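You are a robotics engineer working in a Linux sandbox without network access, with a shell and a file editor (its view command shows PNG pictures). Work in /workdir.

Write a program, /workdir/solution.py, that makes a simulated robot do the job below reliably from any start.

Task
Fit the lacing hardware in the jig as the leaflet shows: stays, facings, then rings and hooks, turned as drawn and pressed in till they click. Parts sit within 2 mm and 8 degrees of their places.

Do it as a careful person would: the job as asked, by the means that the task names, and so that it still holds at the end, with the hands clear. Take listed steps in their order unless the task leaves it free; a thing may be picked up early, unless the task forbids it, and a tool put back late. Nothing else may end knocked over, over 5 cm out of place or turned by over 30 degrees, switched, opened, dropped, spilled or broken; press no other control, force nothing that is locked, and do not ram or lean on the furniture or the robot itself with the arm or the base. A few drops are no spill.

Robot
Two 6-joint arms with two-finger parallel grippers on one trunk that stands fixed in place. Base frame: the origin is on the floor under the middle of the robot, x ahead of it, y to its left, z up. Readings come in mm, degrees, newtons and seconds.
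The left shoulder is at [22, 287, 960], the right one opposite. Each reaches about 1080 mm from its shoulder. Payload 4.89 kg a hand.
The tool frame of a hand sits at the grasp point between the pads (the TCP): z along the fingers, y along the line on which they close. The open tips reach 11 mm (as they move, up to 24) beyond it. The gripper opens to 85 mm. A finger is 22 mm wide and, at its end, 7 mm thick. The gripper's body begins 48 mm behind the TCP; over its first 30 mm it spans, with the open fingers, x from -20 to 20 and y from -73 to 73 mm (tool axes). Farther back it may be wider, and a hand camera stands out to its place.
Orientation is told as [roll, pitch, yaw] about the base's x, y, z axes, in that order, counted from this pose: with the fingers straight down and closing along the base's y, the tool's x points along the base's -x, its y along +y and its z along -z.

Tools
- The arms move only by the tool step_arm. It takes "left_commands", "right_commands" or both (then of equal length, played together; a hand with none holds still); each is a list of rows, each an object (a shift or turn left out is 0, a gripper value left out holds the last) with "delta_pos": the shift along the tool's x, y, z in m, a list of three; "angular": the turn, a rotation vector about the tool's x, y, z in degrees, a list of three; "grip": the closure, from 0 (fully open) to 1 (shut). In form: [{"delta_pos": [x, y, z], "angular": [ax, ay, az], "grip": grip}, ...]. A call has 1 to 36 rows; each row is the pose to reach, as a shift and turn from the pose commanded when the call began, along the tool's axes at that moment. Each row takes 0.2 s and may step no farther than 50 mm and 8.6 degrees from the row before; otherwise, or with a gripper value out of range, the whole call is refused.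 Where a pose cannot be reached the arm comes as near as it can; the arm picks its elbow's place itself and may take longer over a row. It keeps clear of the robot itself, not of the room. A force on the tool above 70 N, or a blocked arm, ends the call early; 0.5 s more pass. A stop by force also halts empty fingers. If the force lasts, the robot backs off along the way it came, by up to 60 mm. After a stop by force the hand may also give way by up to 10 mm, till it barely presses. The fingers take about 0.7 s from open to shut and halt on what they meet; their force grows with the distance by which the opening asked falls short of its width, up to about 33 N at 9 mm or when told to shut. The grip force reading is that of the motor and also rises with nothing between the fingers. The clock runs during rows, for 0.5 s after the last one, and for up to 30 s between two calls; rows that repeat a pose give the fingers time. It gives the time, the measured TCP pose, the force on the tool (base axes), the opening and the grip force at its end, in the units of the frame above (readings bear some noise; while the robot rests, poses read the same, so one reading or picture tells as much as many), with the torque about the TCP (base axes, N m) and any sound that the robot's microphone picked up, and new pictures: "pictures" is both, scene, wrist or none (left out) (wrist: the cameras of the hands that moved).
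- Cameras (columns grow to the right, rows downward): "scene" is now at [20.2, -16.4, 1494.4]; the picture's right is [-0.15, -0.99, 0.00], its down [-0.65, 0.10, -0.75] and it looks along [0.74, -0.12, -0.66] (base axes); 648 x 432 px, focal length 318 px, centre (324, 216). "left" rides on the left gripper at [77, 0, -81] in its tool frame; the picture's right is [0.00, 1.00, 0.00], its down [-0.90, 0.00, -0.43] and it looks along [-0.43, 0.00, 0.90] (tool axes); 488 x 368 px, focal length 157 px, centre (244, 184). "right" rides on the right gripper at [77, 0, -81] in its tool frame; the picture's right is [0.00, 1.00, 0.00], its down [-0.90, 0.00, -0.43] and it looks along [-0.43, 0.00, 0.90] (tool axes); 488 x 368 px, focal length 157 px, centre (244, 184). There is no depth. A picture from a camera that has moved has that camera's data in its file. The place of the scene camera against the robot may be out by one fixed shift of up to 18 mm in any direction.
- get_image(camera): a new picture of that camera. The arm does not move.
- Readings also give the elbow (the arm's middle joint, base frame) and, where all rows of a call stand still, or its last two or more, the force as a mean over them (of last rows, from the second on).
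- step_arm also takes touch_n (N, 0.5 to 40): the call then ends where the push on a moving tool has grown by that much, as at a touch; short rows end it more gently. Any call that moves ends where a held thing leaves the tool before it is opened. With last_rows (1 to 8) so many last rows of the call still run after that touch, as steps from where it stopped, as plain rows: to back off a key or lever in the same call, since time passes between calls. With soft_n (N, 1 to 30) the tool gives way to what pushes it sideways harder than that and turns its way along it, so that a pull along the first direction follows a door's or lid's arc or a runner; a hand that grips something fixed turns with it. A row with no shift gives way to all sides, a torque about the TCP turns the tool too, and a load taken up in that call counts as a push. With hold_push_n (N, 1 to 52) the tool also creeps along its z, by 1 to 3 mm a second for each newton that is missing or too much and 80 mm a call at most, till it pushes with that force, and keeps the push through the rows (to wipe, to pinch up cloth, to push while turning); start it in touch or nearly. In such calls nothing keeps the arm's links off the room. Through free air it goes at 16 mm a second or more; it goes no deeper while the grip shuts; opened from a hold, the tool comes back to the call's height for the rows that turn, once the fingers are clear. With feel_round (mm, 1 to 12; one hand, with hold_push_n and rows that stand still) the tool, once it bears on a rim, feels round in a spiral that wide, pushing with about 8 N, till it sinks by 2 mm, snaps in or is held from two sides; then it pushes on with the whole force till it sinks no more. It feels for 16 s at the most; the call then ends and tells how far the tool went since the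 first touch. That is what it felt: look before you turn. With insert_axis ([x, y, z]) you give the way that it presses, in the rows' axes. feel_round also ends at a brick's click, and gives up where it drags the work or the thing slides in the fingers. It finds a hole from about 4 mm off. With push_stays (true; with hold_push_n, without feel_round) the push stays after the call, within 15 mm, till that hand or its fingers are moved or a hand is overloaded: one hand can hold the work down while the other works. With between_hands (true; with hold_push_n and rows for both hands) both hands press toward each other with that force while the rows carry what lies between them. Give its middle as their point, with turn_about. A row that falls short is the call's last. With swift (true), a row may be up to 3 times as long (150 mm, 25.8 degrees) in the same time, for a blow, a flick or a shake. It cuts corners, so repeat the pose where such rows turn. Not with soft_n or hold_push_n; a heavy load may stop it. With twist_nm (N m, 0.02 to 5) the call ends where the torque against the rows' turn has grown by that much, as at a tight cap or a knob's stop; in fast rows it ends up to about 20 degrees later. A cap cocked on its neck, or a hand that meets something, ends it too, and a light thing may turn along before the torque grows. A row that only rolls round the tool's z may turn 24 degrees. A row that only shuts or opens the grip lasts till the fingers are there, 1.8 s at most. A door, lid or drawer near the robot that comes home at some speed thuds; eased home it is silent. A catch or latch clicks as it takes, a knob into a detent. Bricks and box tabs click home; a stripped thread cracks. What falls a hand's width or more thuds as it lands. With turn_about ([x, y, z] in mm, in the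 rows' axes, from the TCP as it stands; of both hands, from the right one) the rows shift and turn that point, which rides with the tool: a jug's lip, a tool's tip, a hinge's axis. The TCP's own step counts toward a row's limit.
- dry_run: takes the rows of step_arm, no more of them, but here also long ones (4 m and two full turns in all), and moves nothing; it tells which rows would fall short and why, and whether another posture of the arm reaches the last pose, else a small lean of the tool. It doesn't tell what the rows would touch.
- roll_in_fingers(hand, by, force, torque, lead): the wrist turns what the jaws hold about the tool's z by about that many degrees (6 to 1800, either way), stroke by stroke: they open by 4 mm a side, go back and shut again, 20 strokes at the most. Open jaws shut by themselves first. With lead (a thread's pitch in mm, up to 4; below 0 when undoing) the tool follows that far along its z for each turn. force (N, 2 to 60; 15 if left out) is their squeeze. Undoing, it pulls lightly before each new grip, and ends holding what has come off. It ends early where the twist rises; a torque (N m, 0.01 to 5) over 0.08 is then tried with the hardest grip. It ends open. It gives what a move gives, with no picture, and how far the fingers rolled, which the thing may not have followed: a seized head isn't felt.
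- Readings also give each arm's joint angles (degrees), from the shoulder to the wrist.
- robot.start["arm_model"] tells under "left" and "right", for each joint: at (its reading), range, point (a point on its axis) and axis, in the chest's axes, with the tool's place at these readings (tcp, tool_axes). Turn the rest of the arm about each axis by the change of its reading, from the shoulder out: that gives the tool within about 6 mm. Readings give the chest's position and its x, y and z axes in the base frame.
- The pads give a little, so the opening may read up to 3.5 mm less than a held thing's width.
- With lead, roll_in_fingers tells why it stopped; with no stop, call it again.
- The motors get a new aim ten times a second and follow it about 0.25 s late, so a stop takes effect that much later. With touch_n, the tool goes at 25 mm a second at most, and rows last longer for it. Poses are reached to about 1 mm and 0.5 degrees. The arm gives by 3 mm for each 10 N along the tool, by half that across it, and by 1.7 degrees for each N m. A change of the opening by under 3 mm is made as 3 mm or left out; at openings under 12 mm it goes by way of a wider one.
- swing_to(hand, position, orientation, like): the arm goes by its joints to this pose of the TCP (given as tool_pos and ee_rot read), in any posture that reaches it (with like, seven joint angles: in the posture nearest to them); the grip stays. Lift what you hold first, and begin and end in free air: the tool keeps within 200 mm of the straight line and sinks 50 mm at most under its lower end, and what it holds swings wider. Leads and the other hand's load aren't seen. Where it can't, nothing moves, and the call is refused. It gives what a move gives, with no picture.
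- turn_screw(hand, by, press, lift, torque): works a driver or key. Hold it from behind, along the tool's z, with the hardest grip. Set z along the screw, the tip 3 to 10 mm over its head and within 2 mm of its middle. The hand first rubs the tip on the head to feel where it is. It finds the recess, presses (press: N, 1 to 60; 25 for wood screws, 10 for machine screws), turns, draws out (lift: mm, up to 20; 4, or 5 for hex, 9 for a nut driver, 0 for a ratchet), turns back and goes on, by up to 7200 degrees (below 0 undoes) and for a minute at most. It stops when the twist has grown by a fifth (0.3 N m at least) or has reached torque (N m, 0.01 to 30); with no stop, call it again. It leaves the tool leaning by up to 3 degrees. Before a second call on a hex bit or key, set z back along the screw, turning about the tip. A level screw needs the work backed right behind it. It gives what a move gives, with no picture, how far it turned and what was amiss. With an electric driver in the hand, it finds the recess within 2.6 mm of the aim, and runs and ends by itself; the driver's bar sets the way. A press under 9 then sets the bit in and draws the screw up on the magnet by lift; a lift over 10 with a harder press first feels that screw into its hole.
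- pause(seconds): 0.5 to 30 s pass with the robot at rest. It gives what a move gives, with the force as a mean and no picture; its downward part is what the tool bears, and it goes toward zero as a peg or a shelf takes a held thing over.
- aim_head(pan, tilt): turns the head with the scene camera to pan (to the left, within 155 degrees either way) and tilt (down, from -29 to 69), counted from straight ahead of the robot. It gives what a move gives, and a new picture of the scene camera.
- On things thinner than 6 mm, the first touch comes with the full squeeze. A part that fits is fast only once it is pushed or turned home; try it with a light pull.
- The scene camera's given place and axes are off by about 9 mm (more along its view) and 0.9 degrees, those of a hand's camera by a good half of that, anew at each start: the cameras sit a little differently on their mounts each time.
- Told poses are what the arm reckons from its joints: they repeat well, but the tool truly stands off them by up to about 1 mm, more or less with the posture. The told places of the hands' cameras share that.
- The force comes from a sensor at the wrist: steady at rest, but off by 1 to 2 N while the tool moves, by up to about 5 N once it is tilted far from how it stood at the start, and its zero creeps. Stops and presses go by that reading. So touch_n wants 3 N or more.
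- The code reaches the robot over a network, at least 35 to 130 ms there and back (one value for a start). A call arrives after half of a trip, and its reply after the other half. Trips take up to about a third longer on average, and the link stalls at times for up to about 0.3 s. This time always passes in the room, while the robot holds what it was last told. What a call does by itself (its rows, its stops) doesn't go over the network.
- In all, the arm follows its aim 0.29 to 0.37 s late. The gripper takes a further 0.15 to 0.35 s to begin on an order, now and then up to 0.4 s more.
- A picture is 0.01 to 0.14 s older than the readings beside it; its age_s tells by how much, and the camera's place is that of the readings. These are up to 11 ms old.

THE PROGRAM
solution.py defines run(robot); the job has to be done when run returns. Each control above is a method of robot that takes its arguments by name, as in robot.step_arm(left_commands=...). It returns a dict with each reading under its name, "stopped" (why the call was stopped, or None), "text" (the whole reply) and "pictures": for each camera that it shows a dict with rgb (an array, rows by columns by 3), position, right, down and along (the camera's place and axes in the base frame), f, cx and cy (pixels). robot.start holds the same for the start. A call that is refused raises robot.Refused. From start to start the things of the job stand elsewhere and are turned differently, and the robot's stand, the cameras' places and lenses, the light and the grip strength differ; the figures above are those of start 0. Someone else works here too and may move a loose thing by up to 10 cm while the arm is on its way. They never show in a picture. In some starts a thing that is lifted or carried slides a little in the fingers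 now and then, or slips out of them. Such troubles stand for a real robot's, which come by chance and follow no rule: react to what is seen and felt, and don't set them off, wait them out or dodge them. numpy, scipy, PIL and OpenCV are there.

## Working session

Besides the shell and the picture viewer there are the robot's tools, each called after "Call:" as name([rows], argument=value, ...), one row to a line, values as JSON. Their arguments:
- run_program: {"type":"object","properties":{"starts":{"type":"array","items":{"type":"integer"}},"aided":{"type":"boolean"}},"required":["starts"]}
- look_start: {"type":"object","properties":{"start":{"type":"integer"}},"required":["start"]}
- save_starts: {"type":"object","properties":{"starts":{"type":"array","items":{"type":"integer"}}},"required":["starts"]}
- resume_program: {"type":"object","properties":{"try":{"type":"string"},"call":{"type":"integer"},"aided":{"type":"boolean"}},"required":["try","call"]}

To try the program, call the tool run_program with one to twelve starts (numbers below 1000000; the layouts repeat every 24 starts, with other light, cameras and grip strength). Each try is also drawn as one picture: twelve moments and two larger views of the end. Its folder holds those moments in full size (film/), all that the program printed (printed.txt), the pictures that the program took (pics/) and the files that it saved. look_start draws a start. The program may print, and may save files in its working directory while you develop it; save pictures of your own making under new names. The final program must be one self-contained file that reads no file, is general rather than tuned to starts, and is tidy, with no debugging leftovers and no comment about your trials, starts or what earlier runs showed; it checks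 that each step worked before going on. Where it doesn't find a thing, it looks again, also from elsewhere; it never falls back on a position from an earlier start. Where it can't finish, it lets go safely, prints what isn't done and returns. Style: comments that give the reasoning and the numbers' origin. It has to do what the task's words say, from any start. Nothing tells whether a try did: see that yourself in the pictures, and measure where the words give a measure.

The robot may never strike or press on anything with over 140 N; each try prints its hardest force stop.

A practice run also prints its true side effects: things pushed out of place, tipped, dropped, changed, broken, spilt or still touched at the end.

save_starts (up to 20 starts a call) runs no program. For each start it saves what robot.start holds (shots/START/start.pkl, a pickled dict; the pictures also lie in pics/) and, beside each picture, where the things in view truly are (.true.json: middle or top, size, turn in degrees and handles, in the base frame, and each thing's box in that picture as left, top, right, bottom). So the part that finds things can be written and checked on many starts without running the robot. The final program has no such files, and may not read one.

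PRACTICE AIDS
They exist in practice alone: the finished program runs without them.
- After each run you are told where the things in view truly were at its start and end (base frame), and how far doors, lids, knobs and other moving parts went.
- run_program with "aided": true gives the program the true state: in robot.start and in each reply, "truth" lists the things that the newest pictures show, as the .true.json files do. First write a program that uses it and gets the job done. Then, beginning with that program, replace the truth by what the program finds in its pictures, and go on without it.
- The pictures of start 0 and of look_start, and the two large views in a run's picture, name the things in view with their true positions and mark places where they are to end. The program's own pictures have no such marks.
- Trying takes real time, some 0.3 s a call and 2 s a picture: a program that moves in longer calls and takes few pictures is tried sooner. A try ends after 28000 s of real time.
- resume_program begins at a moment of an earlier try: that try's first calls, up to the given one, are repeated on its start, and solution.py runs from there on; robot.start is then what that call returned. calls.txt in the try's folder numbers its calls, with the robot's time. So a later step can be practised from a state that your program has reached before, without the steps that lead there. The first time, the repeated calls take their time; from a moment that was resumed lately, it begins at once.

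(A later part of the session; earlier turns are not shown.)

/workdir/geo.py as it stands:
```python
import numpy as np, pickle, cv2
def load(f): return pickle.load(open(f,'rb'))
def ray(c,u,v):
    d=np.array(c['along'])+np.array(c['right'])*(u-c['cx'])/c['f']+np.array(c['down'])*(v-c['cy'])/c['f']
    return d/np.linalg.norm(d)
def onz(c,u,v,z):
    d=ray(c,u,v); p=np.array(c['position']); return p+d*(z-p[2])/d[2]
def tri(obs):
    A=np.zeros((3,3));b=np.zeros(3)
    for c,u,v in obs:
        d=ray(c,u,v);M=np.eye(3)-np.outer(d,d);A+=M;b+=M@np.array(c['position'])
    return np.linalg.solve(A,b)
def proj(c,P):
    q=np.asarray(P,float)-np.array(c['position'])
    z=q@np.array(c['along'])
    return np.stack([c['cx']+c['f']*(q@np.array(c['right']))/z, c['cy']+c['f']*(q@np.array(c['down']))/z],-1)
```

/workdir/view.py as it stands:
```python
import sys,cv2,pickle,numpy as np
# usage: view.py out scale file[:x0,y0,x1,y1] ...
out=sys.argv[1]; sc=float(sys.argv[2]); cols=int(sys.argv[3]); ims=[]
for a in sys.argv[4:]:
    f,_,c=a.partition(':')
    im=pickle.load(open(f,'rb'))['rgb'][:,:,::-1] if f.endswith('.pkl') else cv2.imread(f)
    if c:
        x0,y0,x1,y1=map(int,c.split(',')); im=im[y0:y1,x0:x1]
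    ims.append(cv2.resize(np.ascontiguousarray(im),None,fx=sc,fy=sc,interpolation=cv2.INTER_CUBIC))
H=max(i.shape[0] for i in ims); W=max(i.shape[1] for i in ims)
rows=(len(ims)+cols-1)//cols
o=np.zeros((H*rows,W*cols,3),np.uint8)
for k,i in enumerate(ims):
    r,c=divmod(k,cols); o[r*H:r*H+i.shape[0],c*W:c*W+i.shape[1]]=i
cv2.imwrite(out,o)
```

View /workdir/tmp/a.png

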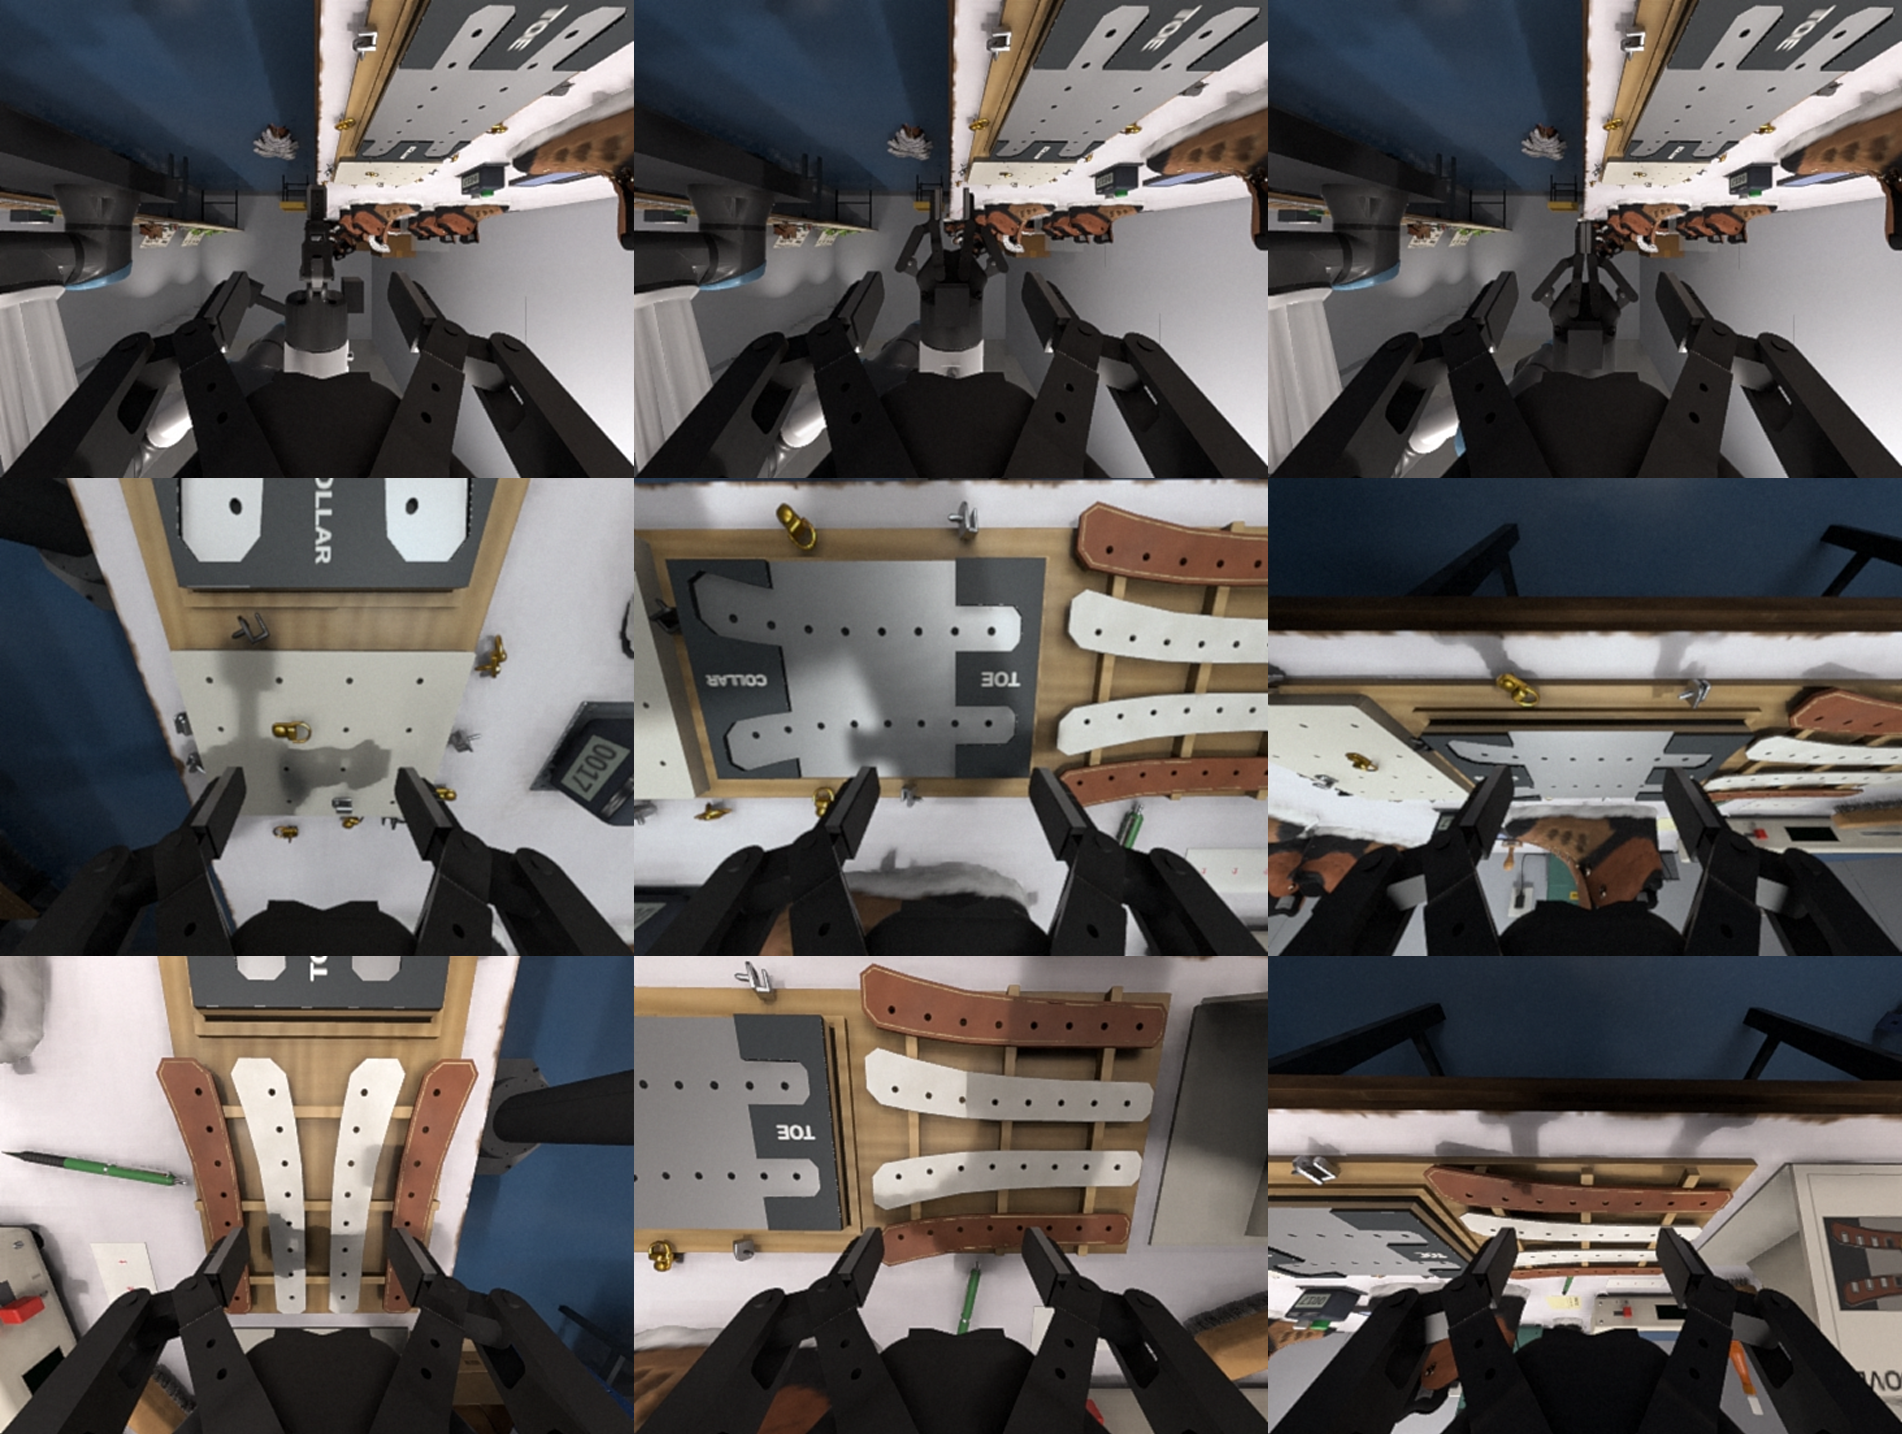

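```bash
cd /workdir; cat > ba0.py <<'EOF'
from geo import *
from lib0 import rpy2R
import glob
from scipy.optimize import least_squares
from scipy.spatial.transform import Rotation as Rot
def holes(c):
    g=np.log(cv2.cvtColor(c['rgb'],cv2.COLOR_RGB2GRAY).astype(np.float32)+8)
    lin=np.exp(g)
    bg=cv2.morphologyEx(cv2.GaussianBlur(lin,(0,0),0.8),cv2.MORPH_CLOSE,cv2.getStructuringElement(cv2.MORPH_ELLIPSE,(17,17)))
    d=1-lin/bg
    n,l,st,ce=cv2.connectedComponentsWithStats((d>0.3).astype(np.uint8))
    out=[]
    for i in range(1,n):
        x,y,w,h,a=st[i]
        if 3<=a<200 and a>0.5*w*h and max(w,h)<3*min(w,h) and x>2 and y>2 and x+w<486:
            m=cv2.dilate((l==i).astype(np.uint8),np.ones((3,3)))>0
            yy,xx=np.nonzero(m); wt=np.clip(d[m]-0.08,0,None)
            out.append([(xx*wt).sum()/wt.sum(),(yy*wt).sum()/wt.sum(),a])
    return np.array(out)
# initial guesses
P=[];names=[]
for x in (667,712,751,795):
    for y in (-285,-321,-357,-393): P.append([x if x!=712 else 707,y,779]); names.append('tray')
off=[0,0,0,0,0.5,2,4.5,8.5]
for s in (-1,1):
    for k in range(8): P.append([732+s*(32+off[k]),-120+85-23*k,782]); names.append('jig')
for x0,s,nm,z in ((707,-1,'stay',778),(757,1,'stay',778),(658,-1,'fac',779),(806,1,'fac',779)):
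    for k in range(8): P.append([x0+s*off[k],121+85-23*k,z]); names.append(nm)
P=np.array(P,float)
fs=sorted(glob.glob('runs/006_start0/snap_*'))[:20]
C=[load(f) for f in fs]; H=[holes(c) for c in C]
hand=[0 if 'right' in f else 1 for f in fs]
def cam(c,m):
    R=np.stack([c['right'],c['down'],c['along']],1); u,_,vt=np.linalg.svd(R); R=u@vt
    return R@Rot.from_rotvec(m[:3],degrees=True).as_matrix(), c['position']+R@m[3:6]
def pr(c,m,P,k=(0,0)):
    R,p=cam(c,m); q=(P-p)@R; x=q[:,:2]/q[:,2:]
    x=x*(1+k[0]+k[1]*(x**2).sum(1,keepdims=True))
    return x*c['f']+[c['cx']-.5,c['cy']-.5]
M=np.zeros((2,6))
for it,tol in enumerate((9,6,3,2,1.2)):
    obs=[]
    for j,(c,h) in enumerate(zip(C,H)):
        R,p=cam(c,M[hand[j]]); dist=np.linalg.norm(P-p,axis=1)
        uv=pr(c,M[hand[j]],P)
        for i in range(len(P)):
            if ((P[i]-p)@R[:,2])<30 or dist[i]>200 or uv[i,1]>215: continue
            W=np.array([onz(dict(c,position=p,right=R[:,0],down=R[:,1],along=R[:,2]),u+.5,v+.5,P[i,2]) for u,v,_ in h])
            d=np.linalg.norm(W-P[i],axis=1); k=d.argmin()
            if d[k]<tol: obs.append((j,i,h[k,0],h[k,1]))
    obs=np.array(obs); J=obs[:,0].astype(int); I=obs[:,1].astype(int)
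    def res(x):
        M=x[:12].reshape(2,6); Q=x[14:].reshape(-1,3); r=np.zeros((len(obs),2))
        for j in range(len(C)):
            m=J==j; r[m]=pr(C[j],M[hand[j]],Q[I[m]],x[12:14])-obs[m,2:]
        return np.r_[r.ravel(),0.01*(Q-P).ravel(),0.01*M.ravel()]
    s=least_squares(res,np.r_[M.ravel(),0,0,P.ravel()],loss='soft_l1',f_scale=0.3,x_scale='jac')
    M=s.x[:12].reshape(2,6);P=s.x[14:].reshape(-1,3)
    r=s.fun[:2*len(obs)].reshape(-1,2)
    print(len(obs),np.median(np.abs(r)),M.round(2),s.x[12:14])
for j in range(len(C)): print(j,(J==j).sum(),r[J==j].mean(0).round(2),r[J==j].std(0).round(2))
for i in range(len(P)): print(names[i],(P[i]-[732,-120,0]).round(2),(I==i).sum(),end=' ; ' if i%4<3 else '\n')
pickle.dump(M,open('tmp/M0.pkl','wb'))
EOF
python3 ba0.py; python3 -c "
from geo import *
from lib0 import *
o=[]
for f in ('021','022'):
    c=load(f'runs/006_start0/snap_{f}_left.pkl'); p=np.array(c['read']['right_tool_pos']); 
    gx,gz=np.meshgrid(np.arange(-120,120,.25),np.arange(200,-40,-.25))
    P=p+gx[...,None]*np.array([1,0,0])+gz[...,None]*np.array([0,0,1])
    uv=proj(c,P).astype(np.float32)
    im=cv2.remap(c['rgb'][:,:,::-1].copy(),uv[...,0],uv[...,1],cv2.INTER_CUBIC)
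    im=(255*(im/255.)**0.6).astype(np.uint8)
    im[::80]=(0,255,0); im[:,::80]=(0,255,0); im[800]=(0,0,255); im[:,480]=(0,0,255)
    o.append(im)
cv2.imwrite('tmp/a.png',np.hstack(o))
"
```

```text
257 0.16534365585312827 [[-0.5  -0.1  -0.12 -1.48 -5.94  1.95]
 [-0.27  0.13 -0.12 -1.39  2.   -7.95]] [-0.00520712 -0.00304332]
290 0.1800122283585921 [[-0.36 -0.15 -0.11 -1.35 -5.53  1.86]
 [-0.23  0.23 -0.12 -1.67  2.33 -8.37]] [-0.00658124 -0.00081841]
288 0.1779446206487023 [[-0.39 -0.15 -0.11 -1.37 -5.62  1.83]
 [-0.23  0.23 -0.11 -1.7   2.31 -8.36]] [-0.00635091 -0.00103752]
289 0.18009531617641983 [[-0.4  -0.15 -0.11 -1.36 -5.64  1.87]
 [-0.24  0.23 -0.12 -1.67  2.3  -8.35]] [-0.00659903 -0.00104326]
272 0.15978417632304343 [[-0.4  -0.25 -0.16 -1.08 -5.74  0.79]
 [-0.21  0.23 -0.14 -1.67  2.36 -9.73]] [0.00282777 0.00085105]
0 13 [-0.11 -0.54] [0.31 0.29]
1 13 [-0.45  0.08] [0.25 0.14]
2 13 [ 0.18 -0.27] [0.16 0.26]
3 10 [-0.26 -0.05] [0.15 0.09]
4 12 [ 0.23 -0.1 ] [0.14 0.18]
5 14 [0.31 0.21] [0.36 0.26]
6 14 [0.03 0.46] [0.19 0.34]
7 13 [0.21 0.07] [0.21 0.12]
8 8 [-0.1   0.22] [0.22 0.35]
9 11 [-0.42 -0.11] [0.11 0.12]
10 2 [ 0.12 -0.2 ] [0.   0.07]
11 5 [0.35 0.08] [0.08 0.1 ]
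12 28 [-0.12  0.08] [0.14 0.09]
13 20 [0.08 0.18] [0.08 0.1 ]
14 14 [0.42 0.53] [0.2  0.33]
15 12 [ 0.16 -0.07] [0.27 0.14]
16 28 [-0.11 -0.07] [0.12 0.15]
17 16 [ 0.03 -0.22] [0.12 0.06]
18 12 [0.19 0.08] [0.1  0.14]
19 14 [-0.28 -0.69] [0.16 0.14]
tray [ -71.56 -164.02  780.38] 6 ; tray [ -71.55 -199.99  780.21] 6 ; tray [ -71.5  -235.96  780.24] 4 ; tray [ -71.56 -272.58  779.86] 2
tray [ -26.7  -164.18  780.39] 7 ; tray [ -25.15 -202.14  779.69] 1 ; tray [ -26.85 -235.08  785.61] 3 ; tray [ -26.81 -269.82  785.03] 3
tray [  18.08 -164.15  780.59] 6 ; tray [  17.95 -199.87  780.76] 5 ; tray [  16.   -235.02  786.38] 3 ; tray [  20.94 -271.62  779.44] 1
tray [  63.15 -164.22  780.41] 3 ; tray [  62.66 -199.86  780.86] 5 ; tray [  59.82 -235.29  784.92] 3 ; tray [  62.26 -271.14  781.15] 2
jig [-30.58  85.07 785.25] 7 ; jig [-30.49  60.97 785.85] 6 ; jig [-30.5   37.11 785.6 ] 6 ; jig [-30.76  13.06 784.35] 5
jig [-30.92 -11.07 784.14] 5 ; jig [-32.28 -35.19 784.03] 5 ; jig [-34.85 -59.24 784.81] 5 ; jig [-39.03 -83.2  785.06] 6
jig [ 31.42  84.94 785.88] 6 ; jig [ 31.09  61.   786.59] 5 ; jig [ 31.15  37.34 786.56] 5 ; jig [ 31.61  13.05 783.86] 4
jig [ 31.91 -11.18 783.81] 4 ; jig [ 33.13 -35.41 783.61] 4 ; jig [ 35.35 -58.87 785.26] 3 ; jig [ 39.63 -83.22 785.12] 4
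stay [-21.94 327.5  779.66] 3 ; stay [-21.97 303.51 779.23] 4 ; stay [-22.02 279.46 779.02] 5 ; stay [-22.   255.47 778.85] 5
stay [-22.21 231.37 778.81] 4 ; stay [-23.67 207.16 778.67] 5 ; stay [-26.42 183.17 779.05] 7 ; stay [-30.6  158.96 778.69] 7
stay [ 23.89 327.44 779.65] 2 ; stay [ 24.01 303.54 779.34] 3 ; stay [ 24.   279.4  779.26] 3 ; stay [ 24.21 255.52 778.69] 3
stay [ 24.38 231.39 778.21] 3 ; stay [ 25.89 207.15 777.63] 4 ; stay [ 28.14 183.16 779.33] 5 ; stay [ 32.19 158.98 779.18] 5
fac [-71.11 327.7  779.42] 4 ; fac [-71.15 303.76 779.39] 4 ; fac [-71.22 279.68 779.23] 5 ; fac [-71.23 255.53 779.33] 5
fac [-71.45 231.4  779.32] 5 ; fac [-72.91 207.29 779.28] 5 ; fac [-75.63 183.33 779.52] 6 ; fac [-79.82 159.02 779.1 ] 8
fac [ 73.6  327.17 778.61] 1 ; fac [ 72.98 303.47 780.26] 2 ; fac [ 73.68 279.7  779.38] 3 ; fac [ 73.6  255.54 779.33] 3
fac [ 73.84 231.32 779.16] 3 ; fac [ 75.42 207.08 778.82] 3 ; fac [ 76.94 182.75 780.91] 4 ; fac [ 81.02 158.76 780.69] 3
```

View /workdir/tmp/a.png

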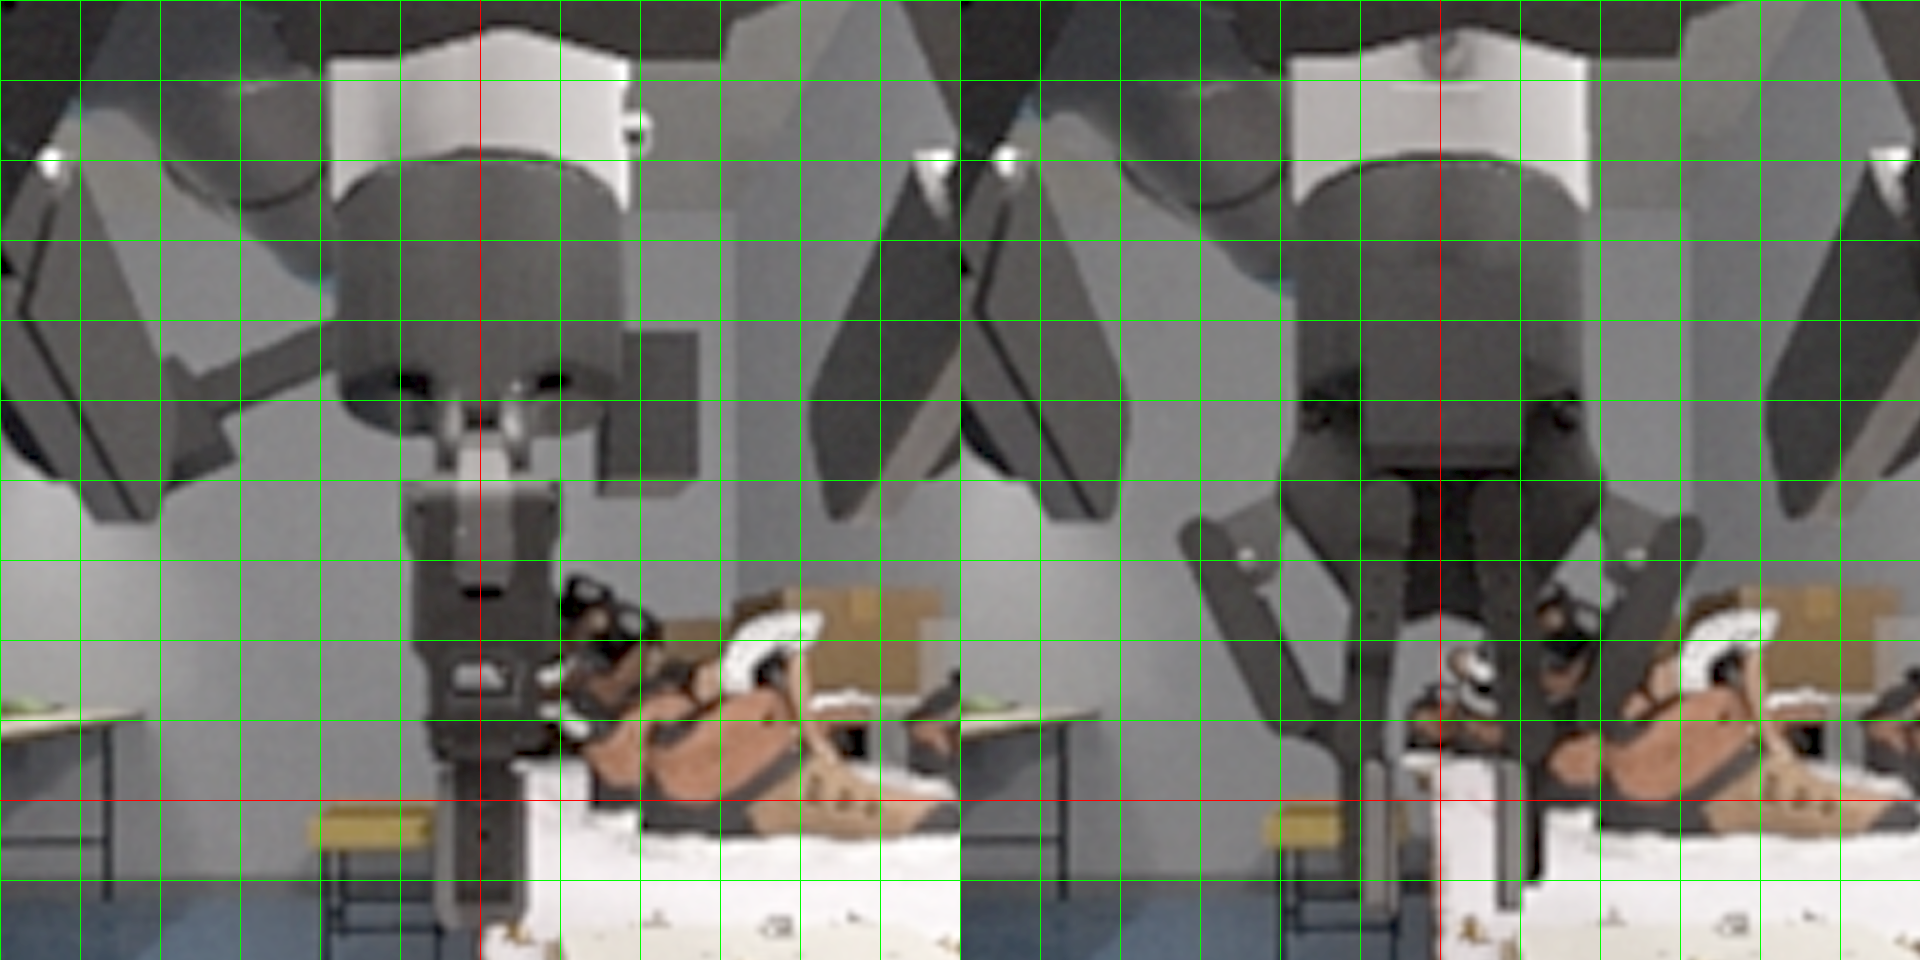

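```bash
cd /workdir; cat >> geo.py <<'EOF'
from scipy.spatial.transform import Rotation as Rot
def fix(c,m):
    R=np.stack([c['right'],c['down'],c['along']],1); u,_,vt=np.linalg.svd(R); R=u@vt
    R2=R@Rot.from_rotvec(m[:3],degrees=True).as_matrix()
    return dict(c,position=c['position']+R@m[3:6],right=R2[:,0],down=R2[:,1],along=R2[:,2],cx=c['cx']-.5,cy=c['cy']-.5)
def ortho(c,x0,x1,y0,y1,z,s=0.2,grid=10):
    gy,gx=np.meshgrid(np.arange(y1,y0,-s),np.arange(x1,x0,-s))
    uv=proj(c,np.stack([gx,gy,gx*0+z],-1)).astype(np.float32)
    im=cv2.remap(c['rgb'][:,:,::-1].copy(),uv[...,0],uv[...,1],cv2.INTER_CUBIC)
    if grid:
        k=int(round(grid/s)); im[::k,::3]=(0,255,0); im[::3,::k]=(0,255,0)
    return im
EOF
python3 -c "
from geo import *
import glob
M=load('tmp/M0.pkl'); fs=sorted(glob.glob('runs/006_start0/snap_*'))
a=ortho(fix(load(fs[6]),M[0]),732-80,732+10,-120-130,-120+130,788,0.16)
a2=ortho(fix(load(fs[7]),M[0]),732-80,732+10,-120-130,-120+130,788,0.16)
b=ortho(fix(load(fs[16]),M[1]),732-110,732,121-130,121+130,778.5,0.16)
cv2.imwrite('tmp/a.png',np.vstack([a,a2,b]))
"; python3 view.py tmp/b.png 4 1 runs/006_start0/snap_011*:0,130,488,240 runs/006_start0/snap_019*:0,130,488,240
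```

```text
[ WARN:0@0.006] global loadsave.cpp:275 findDecoder imread_('runs/006_start0/snap_011*'): can't open/read file: check file path/integrity
Traceback (most recent call last):
  File "/workdir/view.py", line 8, in <module>
    x0,y0,x1,y1=map(int,c.split(',')); im=im[y0:y1,x0:x1]
                                          ~~^^^^^^^^^^^^^
TypeError: 'NoneType' object is not subscriptable
```

View /workdir/tmp/a.png

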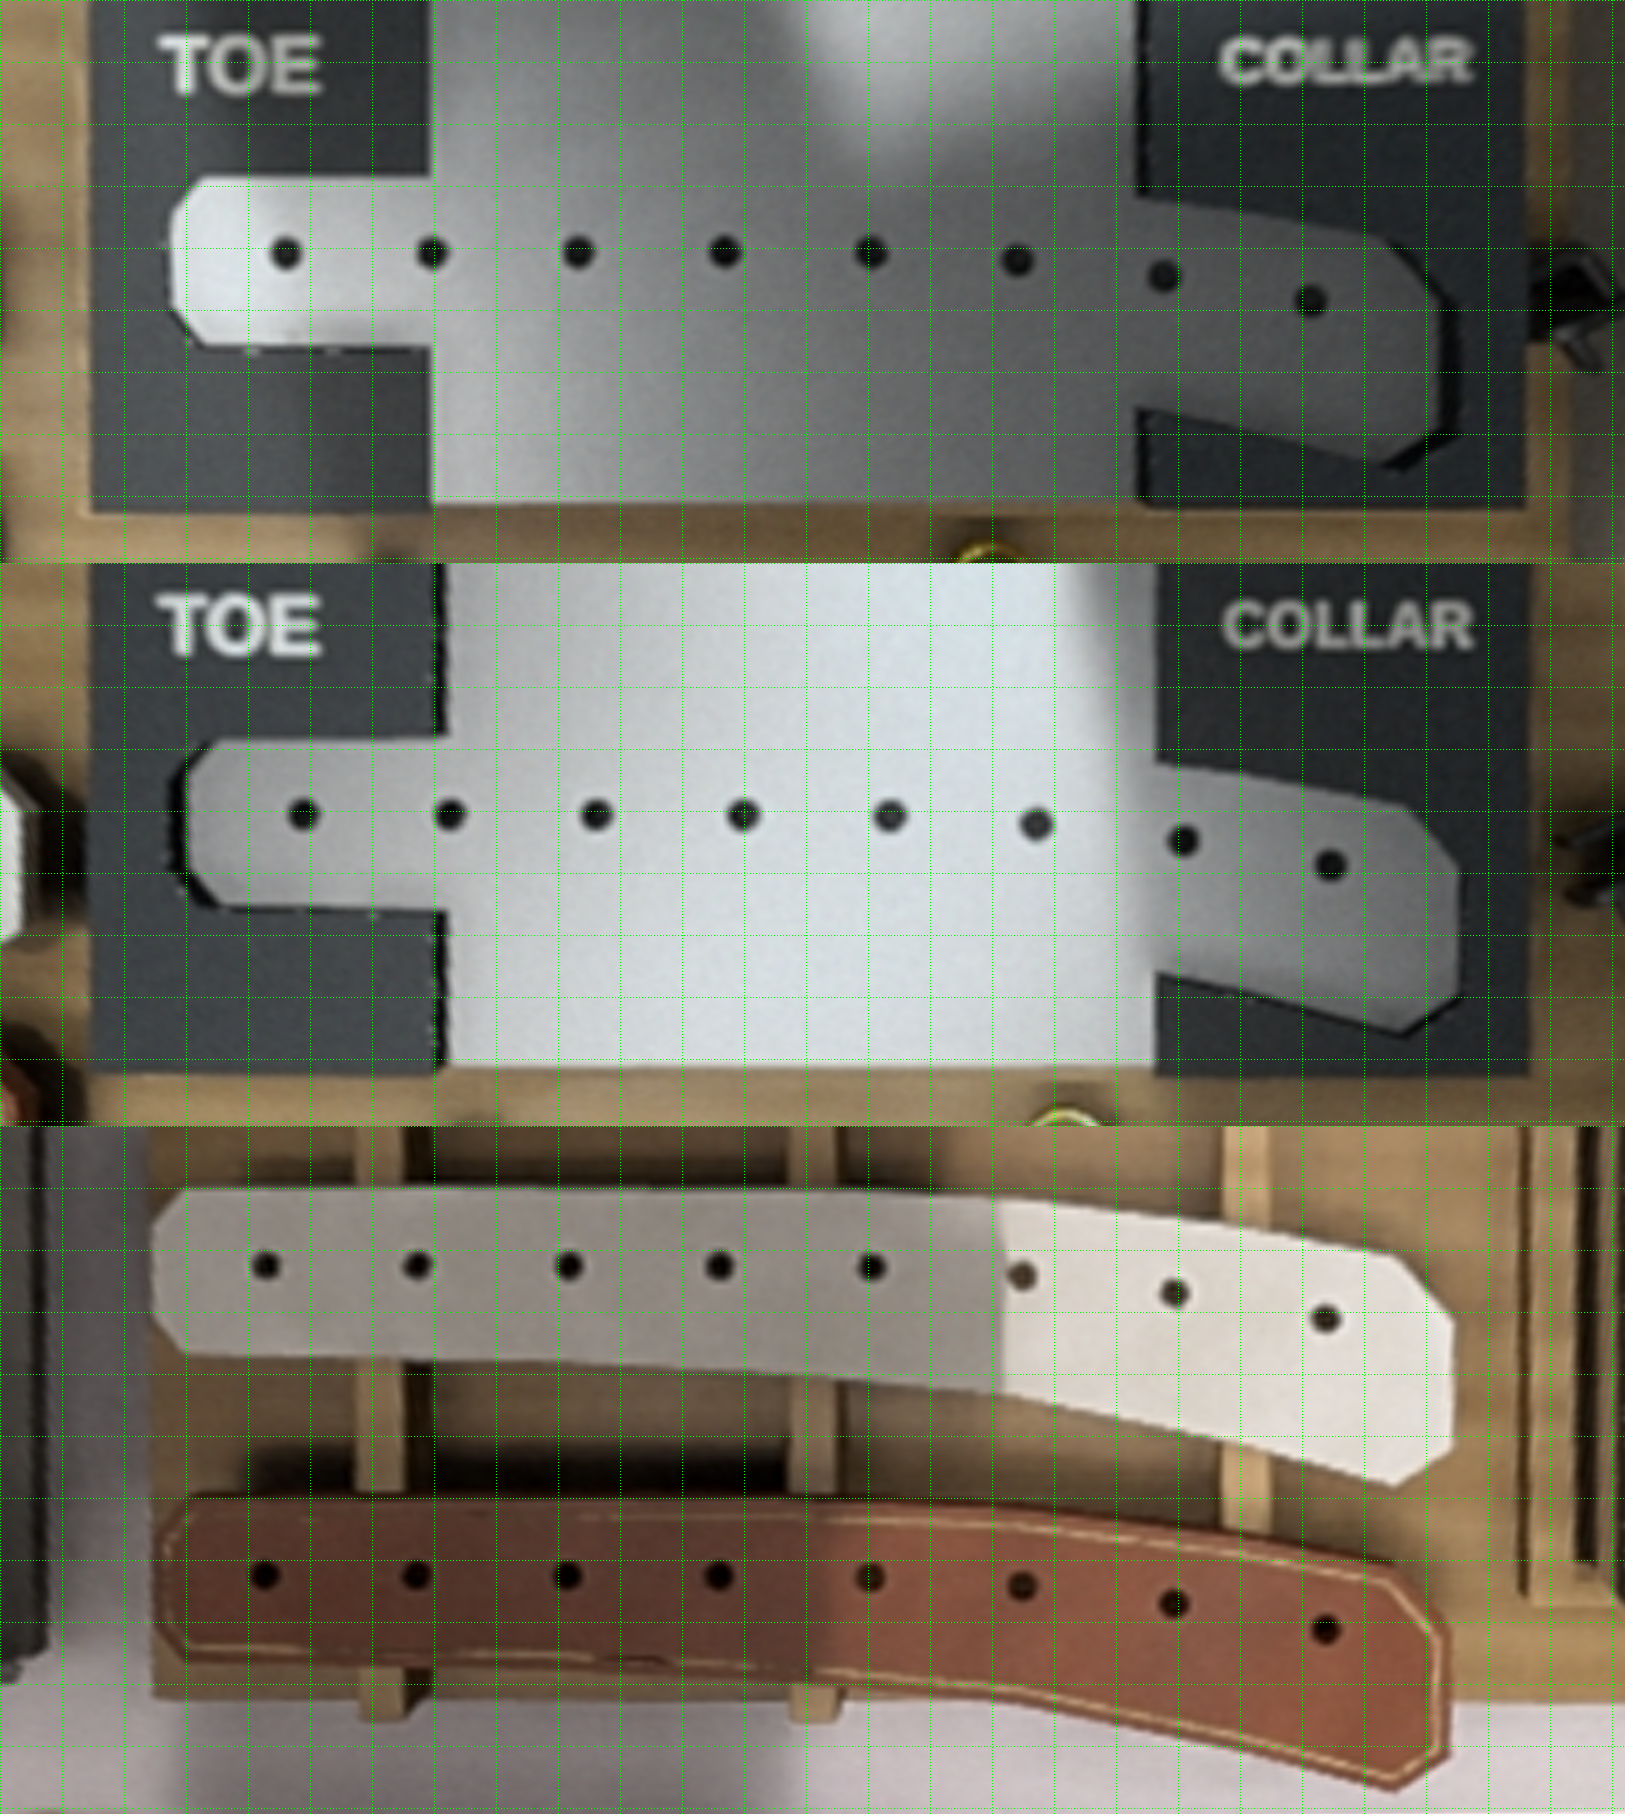

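View /workdir/tmp/b.png

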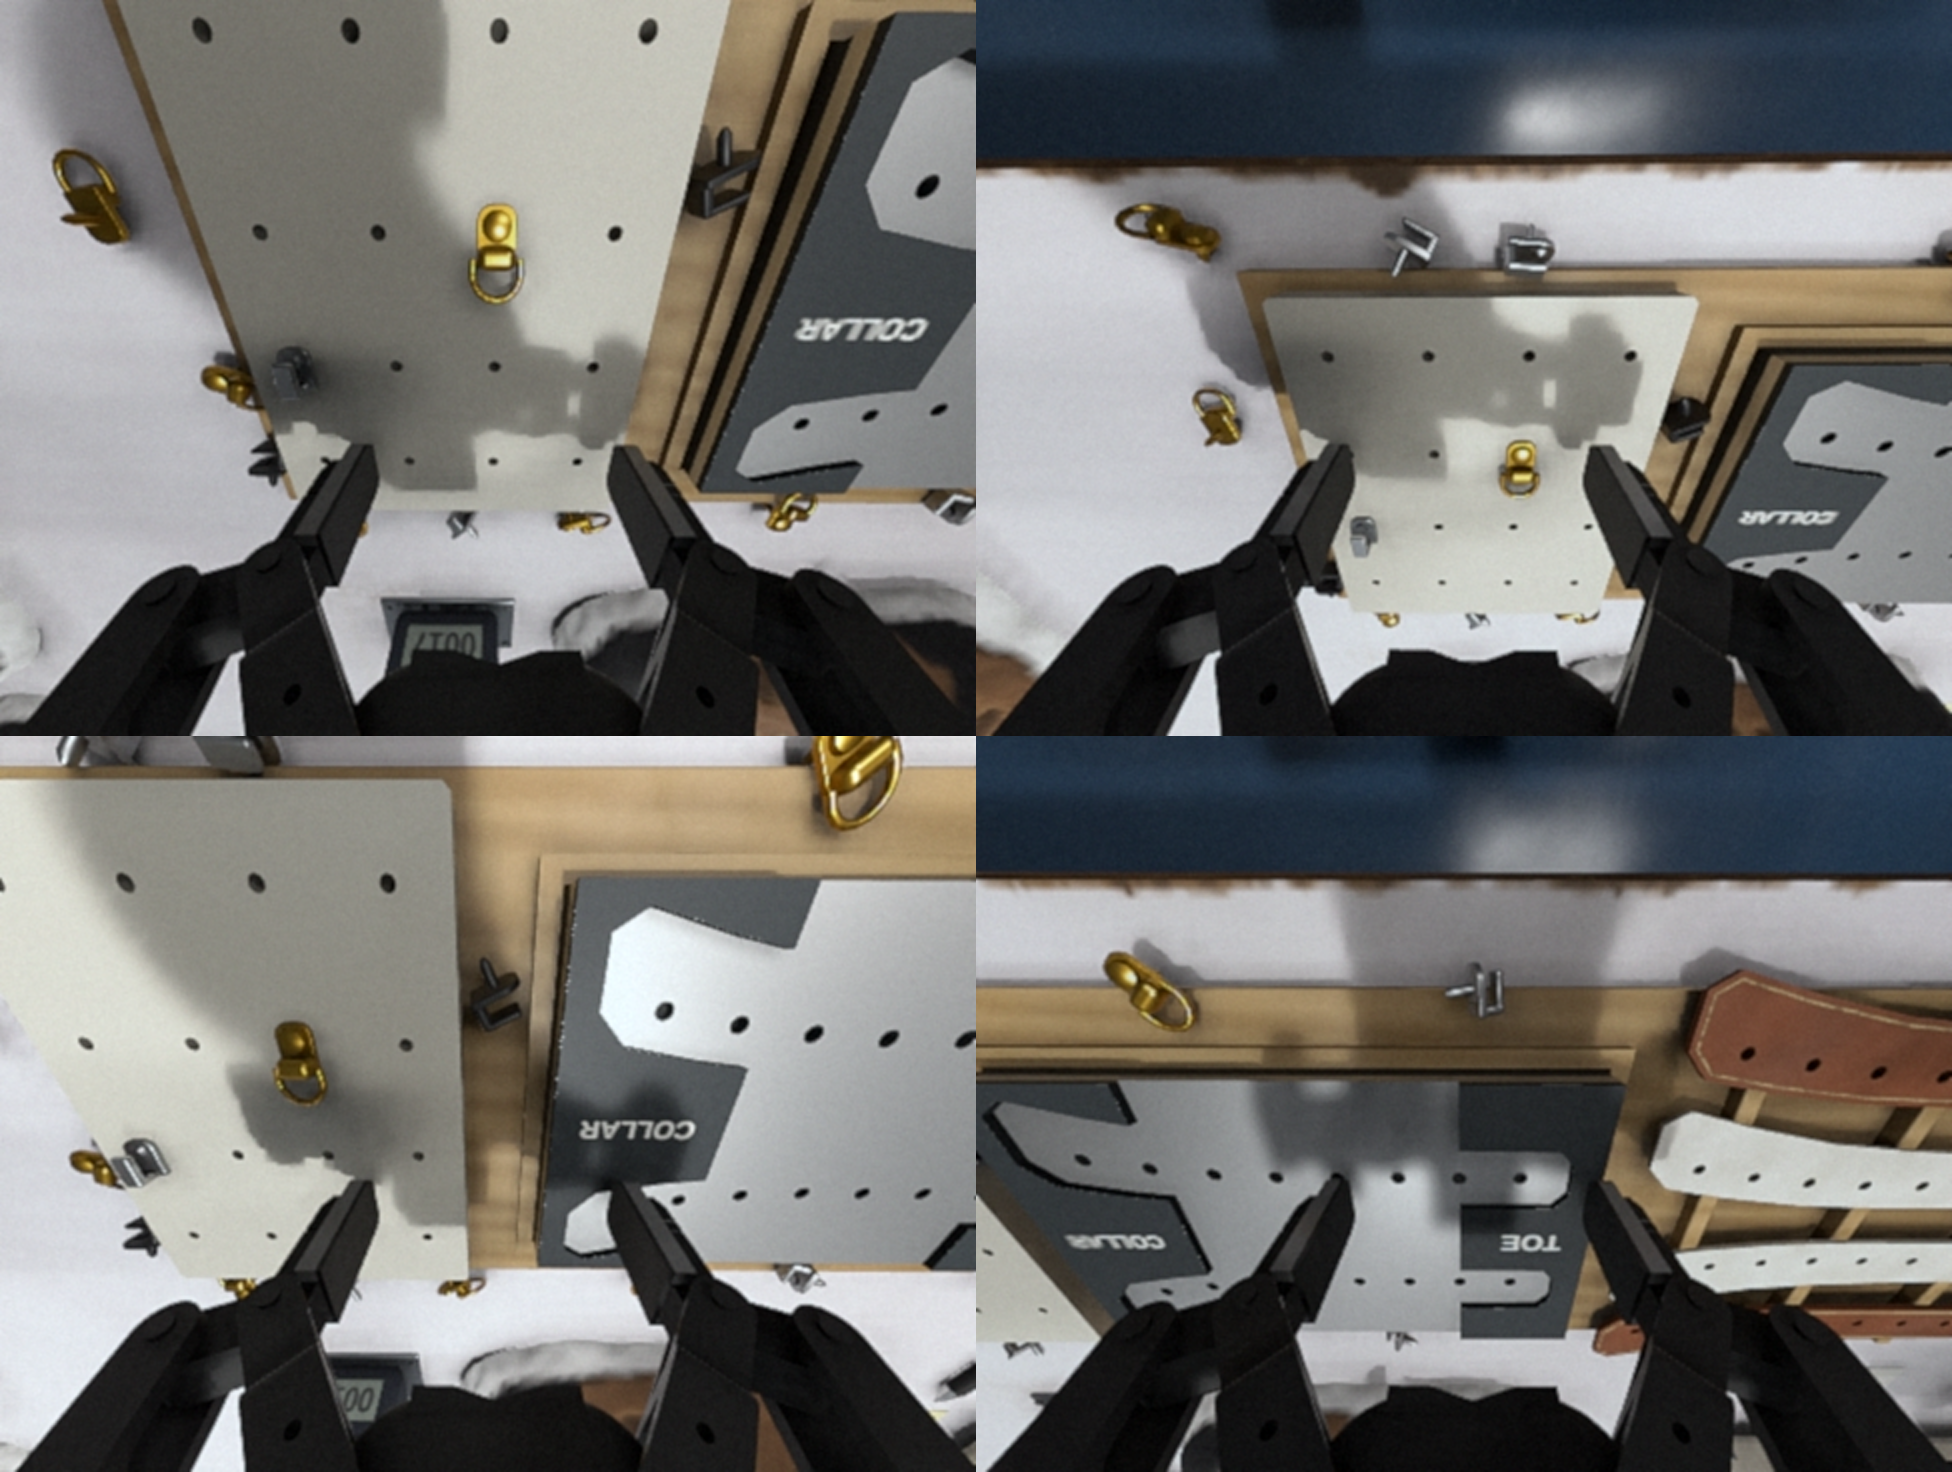

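```bash
cd /workdir
cat > lib1.py <<'EOF'
import numpy as np, cv2, pickle, os, time
from scipy.spatial.transform import Rotation as Rot
R0 = np.diag([-1.,1.,-1.])
def rpy2R(rpy): return Rot.from_euler('xyz', rpy, degrees=True).as_matrix() @ R0
def R2rpy(R): return Rot.from_matrix(R @ R0.T).as_euler('xyz', degrees=True)
def unit(v): v=np.asarray(v,float); return v/np.linalg.norm(v,axis=-1,keepdims=True)
def dot(a,b): return (a*b).sum(-1)
def wrist(h,p,z):
    m=np.array([1,1 if h=='left' else -1,1.]); z=z*m
    W=p*m-242*z-[60,420,960]
    psi=np.arctan2(W[...,1],W[...,0])+np.arcsin(134/np.hypot(W[...,0],W[...,1]))
    er=np.stack([np.cos(psi),np.sin(psi),0*psi],-1); a=np.cross([0,0,1.],er)
    return W,psi,er,a,unit(np.cross(z,a)),z,m
def ik(h,p,R):
    W,psi,er,a,u,z,m=wrist(h,p,R[...,2]); x=R[...,0]*m
    V=W-100*u; r,hh=dot(V,er),V[...,2]; L=np.hypot(r,hh)
    q3=np.arccos(np.clip((L*L-425**2-392**2)/(2*425*392),-1,1))
    q2=np.arctan2(r,hh)-np.arctan2(392*np.sin(q3),425+392*np.cos(q3))
    q4=q2+q3+np.arctan2(u[...,2],dot(u,er)); q5=np.arccos(-dot(z,a))
    q6=np.arctan2(dot(x,np.cross(z,u)),-dot(x,u))
    return np.degrees(np.stack([-psi,q2,q3,q4,q5,q6],-1)),L
def frame(h,p,z,q6):
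    W,psi,er,a,u,zm,m=wrist(h,p,z); q=np.radians(q6)
    x=(-u*np.cos(q)+np.cross(zm,u)*np.sin(q))*m
    return np.stack([x,np.cross(z,x),z],-1)
class Bot:
    def __init__(s, robot):
        s.r = robot; s.last = robot.start; s.n=0
    def pose(s,h): return np.array(s.last[h+'_tool_pos'],float), rpy2R(s.last[h+'_ee_rot'])
    def path(s,h,p,R,step=45,astep=8):
        p0,Ra=s.pose(h); p=np.array(p,float)
        a,b=ik(h,p0,Ra)[0][5],ik(h,p,R)[0][5]
        n=max(1,int(np.ceil(np.linalg.norm(p-p0)/step)))
        while True:
            out=[]; prev=Ra; ok=True
            for t in np.arange(1,n+1)/n:
                q=p0+(p-p0)*t; Rt=frame(h,q,unit(Ra[:,2]*(1-t)+R[:,2]*t),a+(b-a)*t)
                ok&=np.degrees(Rot.from_matrix(prev.T@Rt).magnitude())<astep; prev=Rt
                out.append((q,Rt))
            if ok: return out
            n+=1+n//4
    def move(s,h,p,R=None,grip=None,step=45,astep=8,extra=2,**kw):
        if R is None: R=s.pose(h)[1]
        while True:
            p0,Ra = s.pose(h); P=s.path(h,p,R,step,astep); done=len(P)+extra<=36
            P=P+[P[-1]]*extra if done else P[:30]
            rows=[]
            for q,Rt in P:
                row={'delta_pos':list(Ra.T@(q-p0)/1000),'angular':list(Rot.from_matrix(Ra.T@Rt).as_rotvec(degrees=True))}
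                if grip is not None: row['grip']=grip
                rows.append(row)
            s.last = s.r.step_arm(**{h+'_commands':rows},**kw)
            if s.last['stopped']: print('stopped',s.last['stopped']); break
            if done: break
        return s.last
    def grip(s,h,g,n=1):
        s.last=s.r.step_arm(**{h+'_commands':[{'grip':g}]*n}); s.show(h,'grip')
    def show(s,h,t=''):
        r=s.last; print(t,r['time'],r[h+'_tool_pos'],r[h+'_ee_rot'],'F',r[h+'_force'],r[h+'_torque'],'w',r[h+'_width'],r[h+'_grasp_force'],{k:v for k,v in r.items() if not k.startswith(('left','right','chest','head','time','text','pictures','truth','stopped'))})
    def snap(s,cam,name=None):
        r = s.r.get_image(camera=cam)
        d = dict(r['pictures'][cam]); d['truth']=r.get('truth'); d['read']={k:v for k,v in s.last.items() if k not in('pictures','text','truth')}
        s.n+=1
        pickle.dump(d,open(f'snap_{s.n:03d}_{name or cam}.pkl','wb'))
        return d
EOF
python3 -c "
from lib1 import *
print(ik('left',np.array([600.1, -20.1, 949.8]),rpy2R([-0.2, -63.8, -89.8])))
print(ik('right',np.array([599.5, -150.0, 919.8]),rpy2R([-0.2, 0.3, 90.1])))
print(ik('left',np.array([452.0, 400.0, 1001.1]),rpy2R([0.2, -40.3, -0.3])))
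print(R2rpy(frame('right',np.array([599.5, -150.0, 919.8]),np.array([0,0,-1.]),-76.2)))
z=unit([.7,-.7,0]);x=np.array([0,0,1.]);R=np.stack([x,np.cross(z,x),z],1);print(ik('left',np.array([620,-100,900.]),R))
"
cat lib1.py > solution.py; cat >> solution.py <<'EOF'
def show_round(b,name):
    c=np.array([640,-100,980.])
    z=unit([.7,-.7,0]);x=np.array([0,0,1.]);R=np.stack([x,np.cross(z,x),z],1)
    b.move('right',c+[0,0,24],rpy2R([0,0,0]))
    b.move('left',c+z*(81-140)-x*77,R)
    b.move('left',c+z*(81-55)-x*(77-5),R); b.show('left','look'); print(b.last['text'])
    for yaw in (-135,-90,-45,0,45,90,135):
        b.move('right',c+[0,0,24],rpy2R([0,0,yaw])); b.snap('left',name)
    b.move('left',c+z*(81-200)-x*77,R)
def run(robot):
    b=Bot(robot); h='right'
    b.move('left',[560,100,1000],rpy2R([0,0,0]),grip=0)
    R=rpy2R([0,0,90])
    b.move(h,[713,-321,850],R,grip=.5,extra=0); b.show(h,'no extra')
    b.last=robot.pause(seconds=.5); b.show(h,'pause')
    b.last=robot.pause(seconds=.5); b.show(h,'pause')
    for k in range(2): b.move(h,[713,-321,850],R); b.show(h,'again')
    for d in (.3,.6,.9,.6,.3,0): b.move(h,[713+d,-321+d,850+d],R); b.show(h,f'small {d}')
    b.snap(h)
    b.move(h,[713,-321,815],R); b.show(h,'down'); b.snap(h)
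    b.move(h,[713,-321,795],R,touch_n=3,step=2); b.show(h,'touch'); print(b.last['text'])
    p=b.pose(h)[0]
    b.move(h,p+[0,0,2.5],R); b.show(h,'up')
    b.grip(h,1); b.snap(h)
    b.move(h,p+[0,0,25],R,step=5); b.show(h,'lift'); b.snap(h)
    b.move(h,p+[0,0,100],R)
    show_round(b,'ring')
    b.move(h,p+[0,0,25],R); b.move(h,p+[0,0,25],R); b.snap(h)
    b.move(h,p+[0,0,2.5],R,step=2,touch_n=4); b.show(h,'back'); b.grip(h,.5)
    b.move(h,p+[0,0,30],R); b.snap(h)
    p=np.array([751.5,-393,p[2]+3])
    b.move(h,p+[0,0,30],R,grip=.65); b.move(h,p,R,step=3,touch_n=3); b.show(h,'hook'); b.grip(h,1); b.snap(h)
    b.move(h,p+[0,0,25],R,step=5); b.show(h,'lift'); b.snap(h)
    b.move(h,p+[0,0,100],R)
    show_round(b,'silver')
    b.move(h,p+[0,0,25],R); b.move(h,p+[0,0,25],R); b.snap(h)
    b.move(h,p,R,step=2,touch_n=4); b.show(h,'back'); b.grip(h,.5)
    b.move(h,p+[0,0,30],R); b.snap(h)
EOF
```

```text
(array([  9.17273742,  31.05280318, 108.47469743, 157.43664174,
        27.64457935, -69.85893776]), np.float64(478.2286485974137))
(array([ 13.8924428 ,  20.49992057,  99.58532252, 120.20795723,
        90.33902957, -76.20844386]), np.float64(528.0206587622913))
(array([-29.68148262, -32.29968202, 151.7768627 , 155.86246197,
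        71.32568613, -23.72205484]), np.float64(201.74810306781052))
[ 0.          0.         89.95300204]
(array([ 27.03479117,  60.66457472,  99.27446746, 249.93904218,
        72.03479117, 180.        ]), np.float64(529.7066578193707))
```

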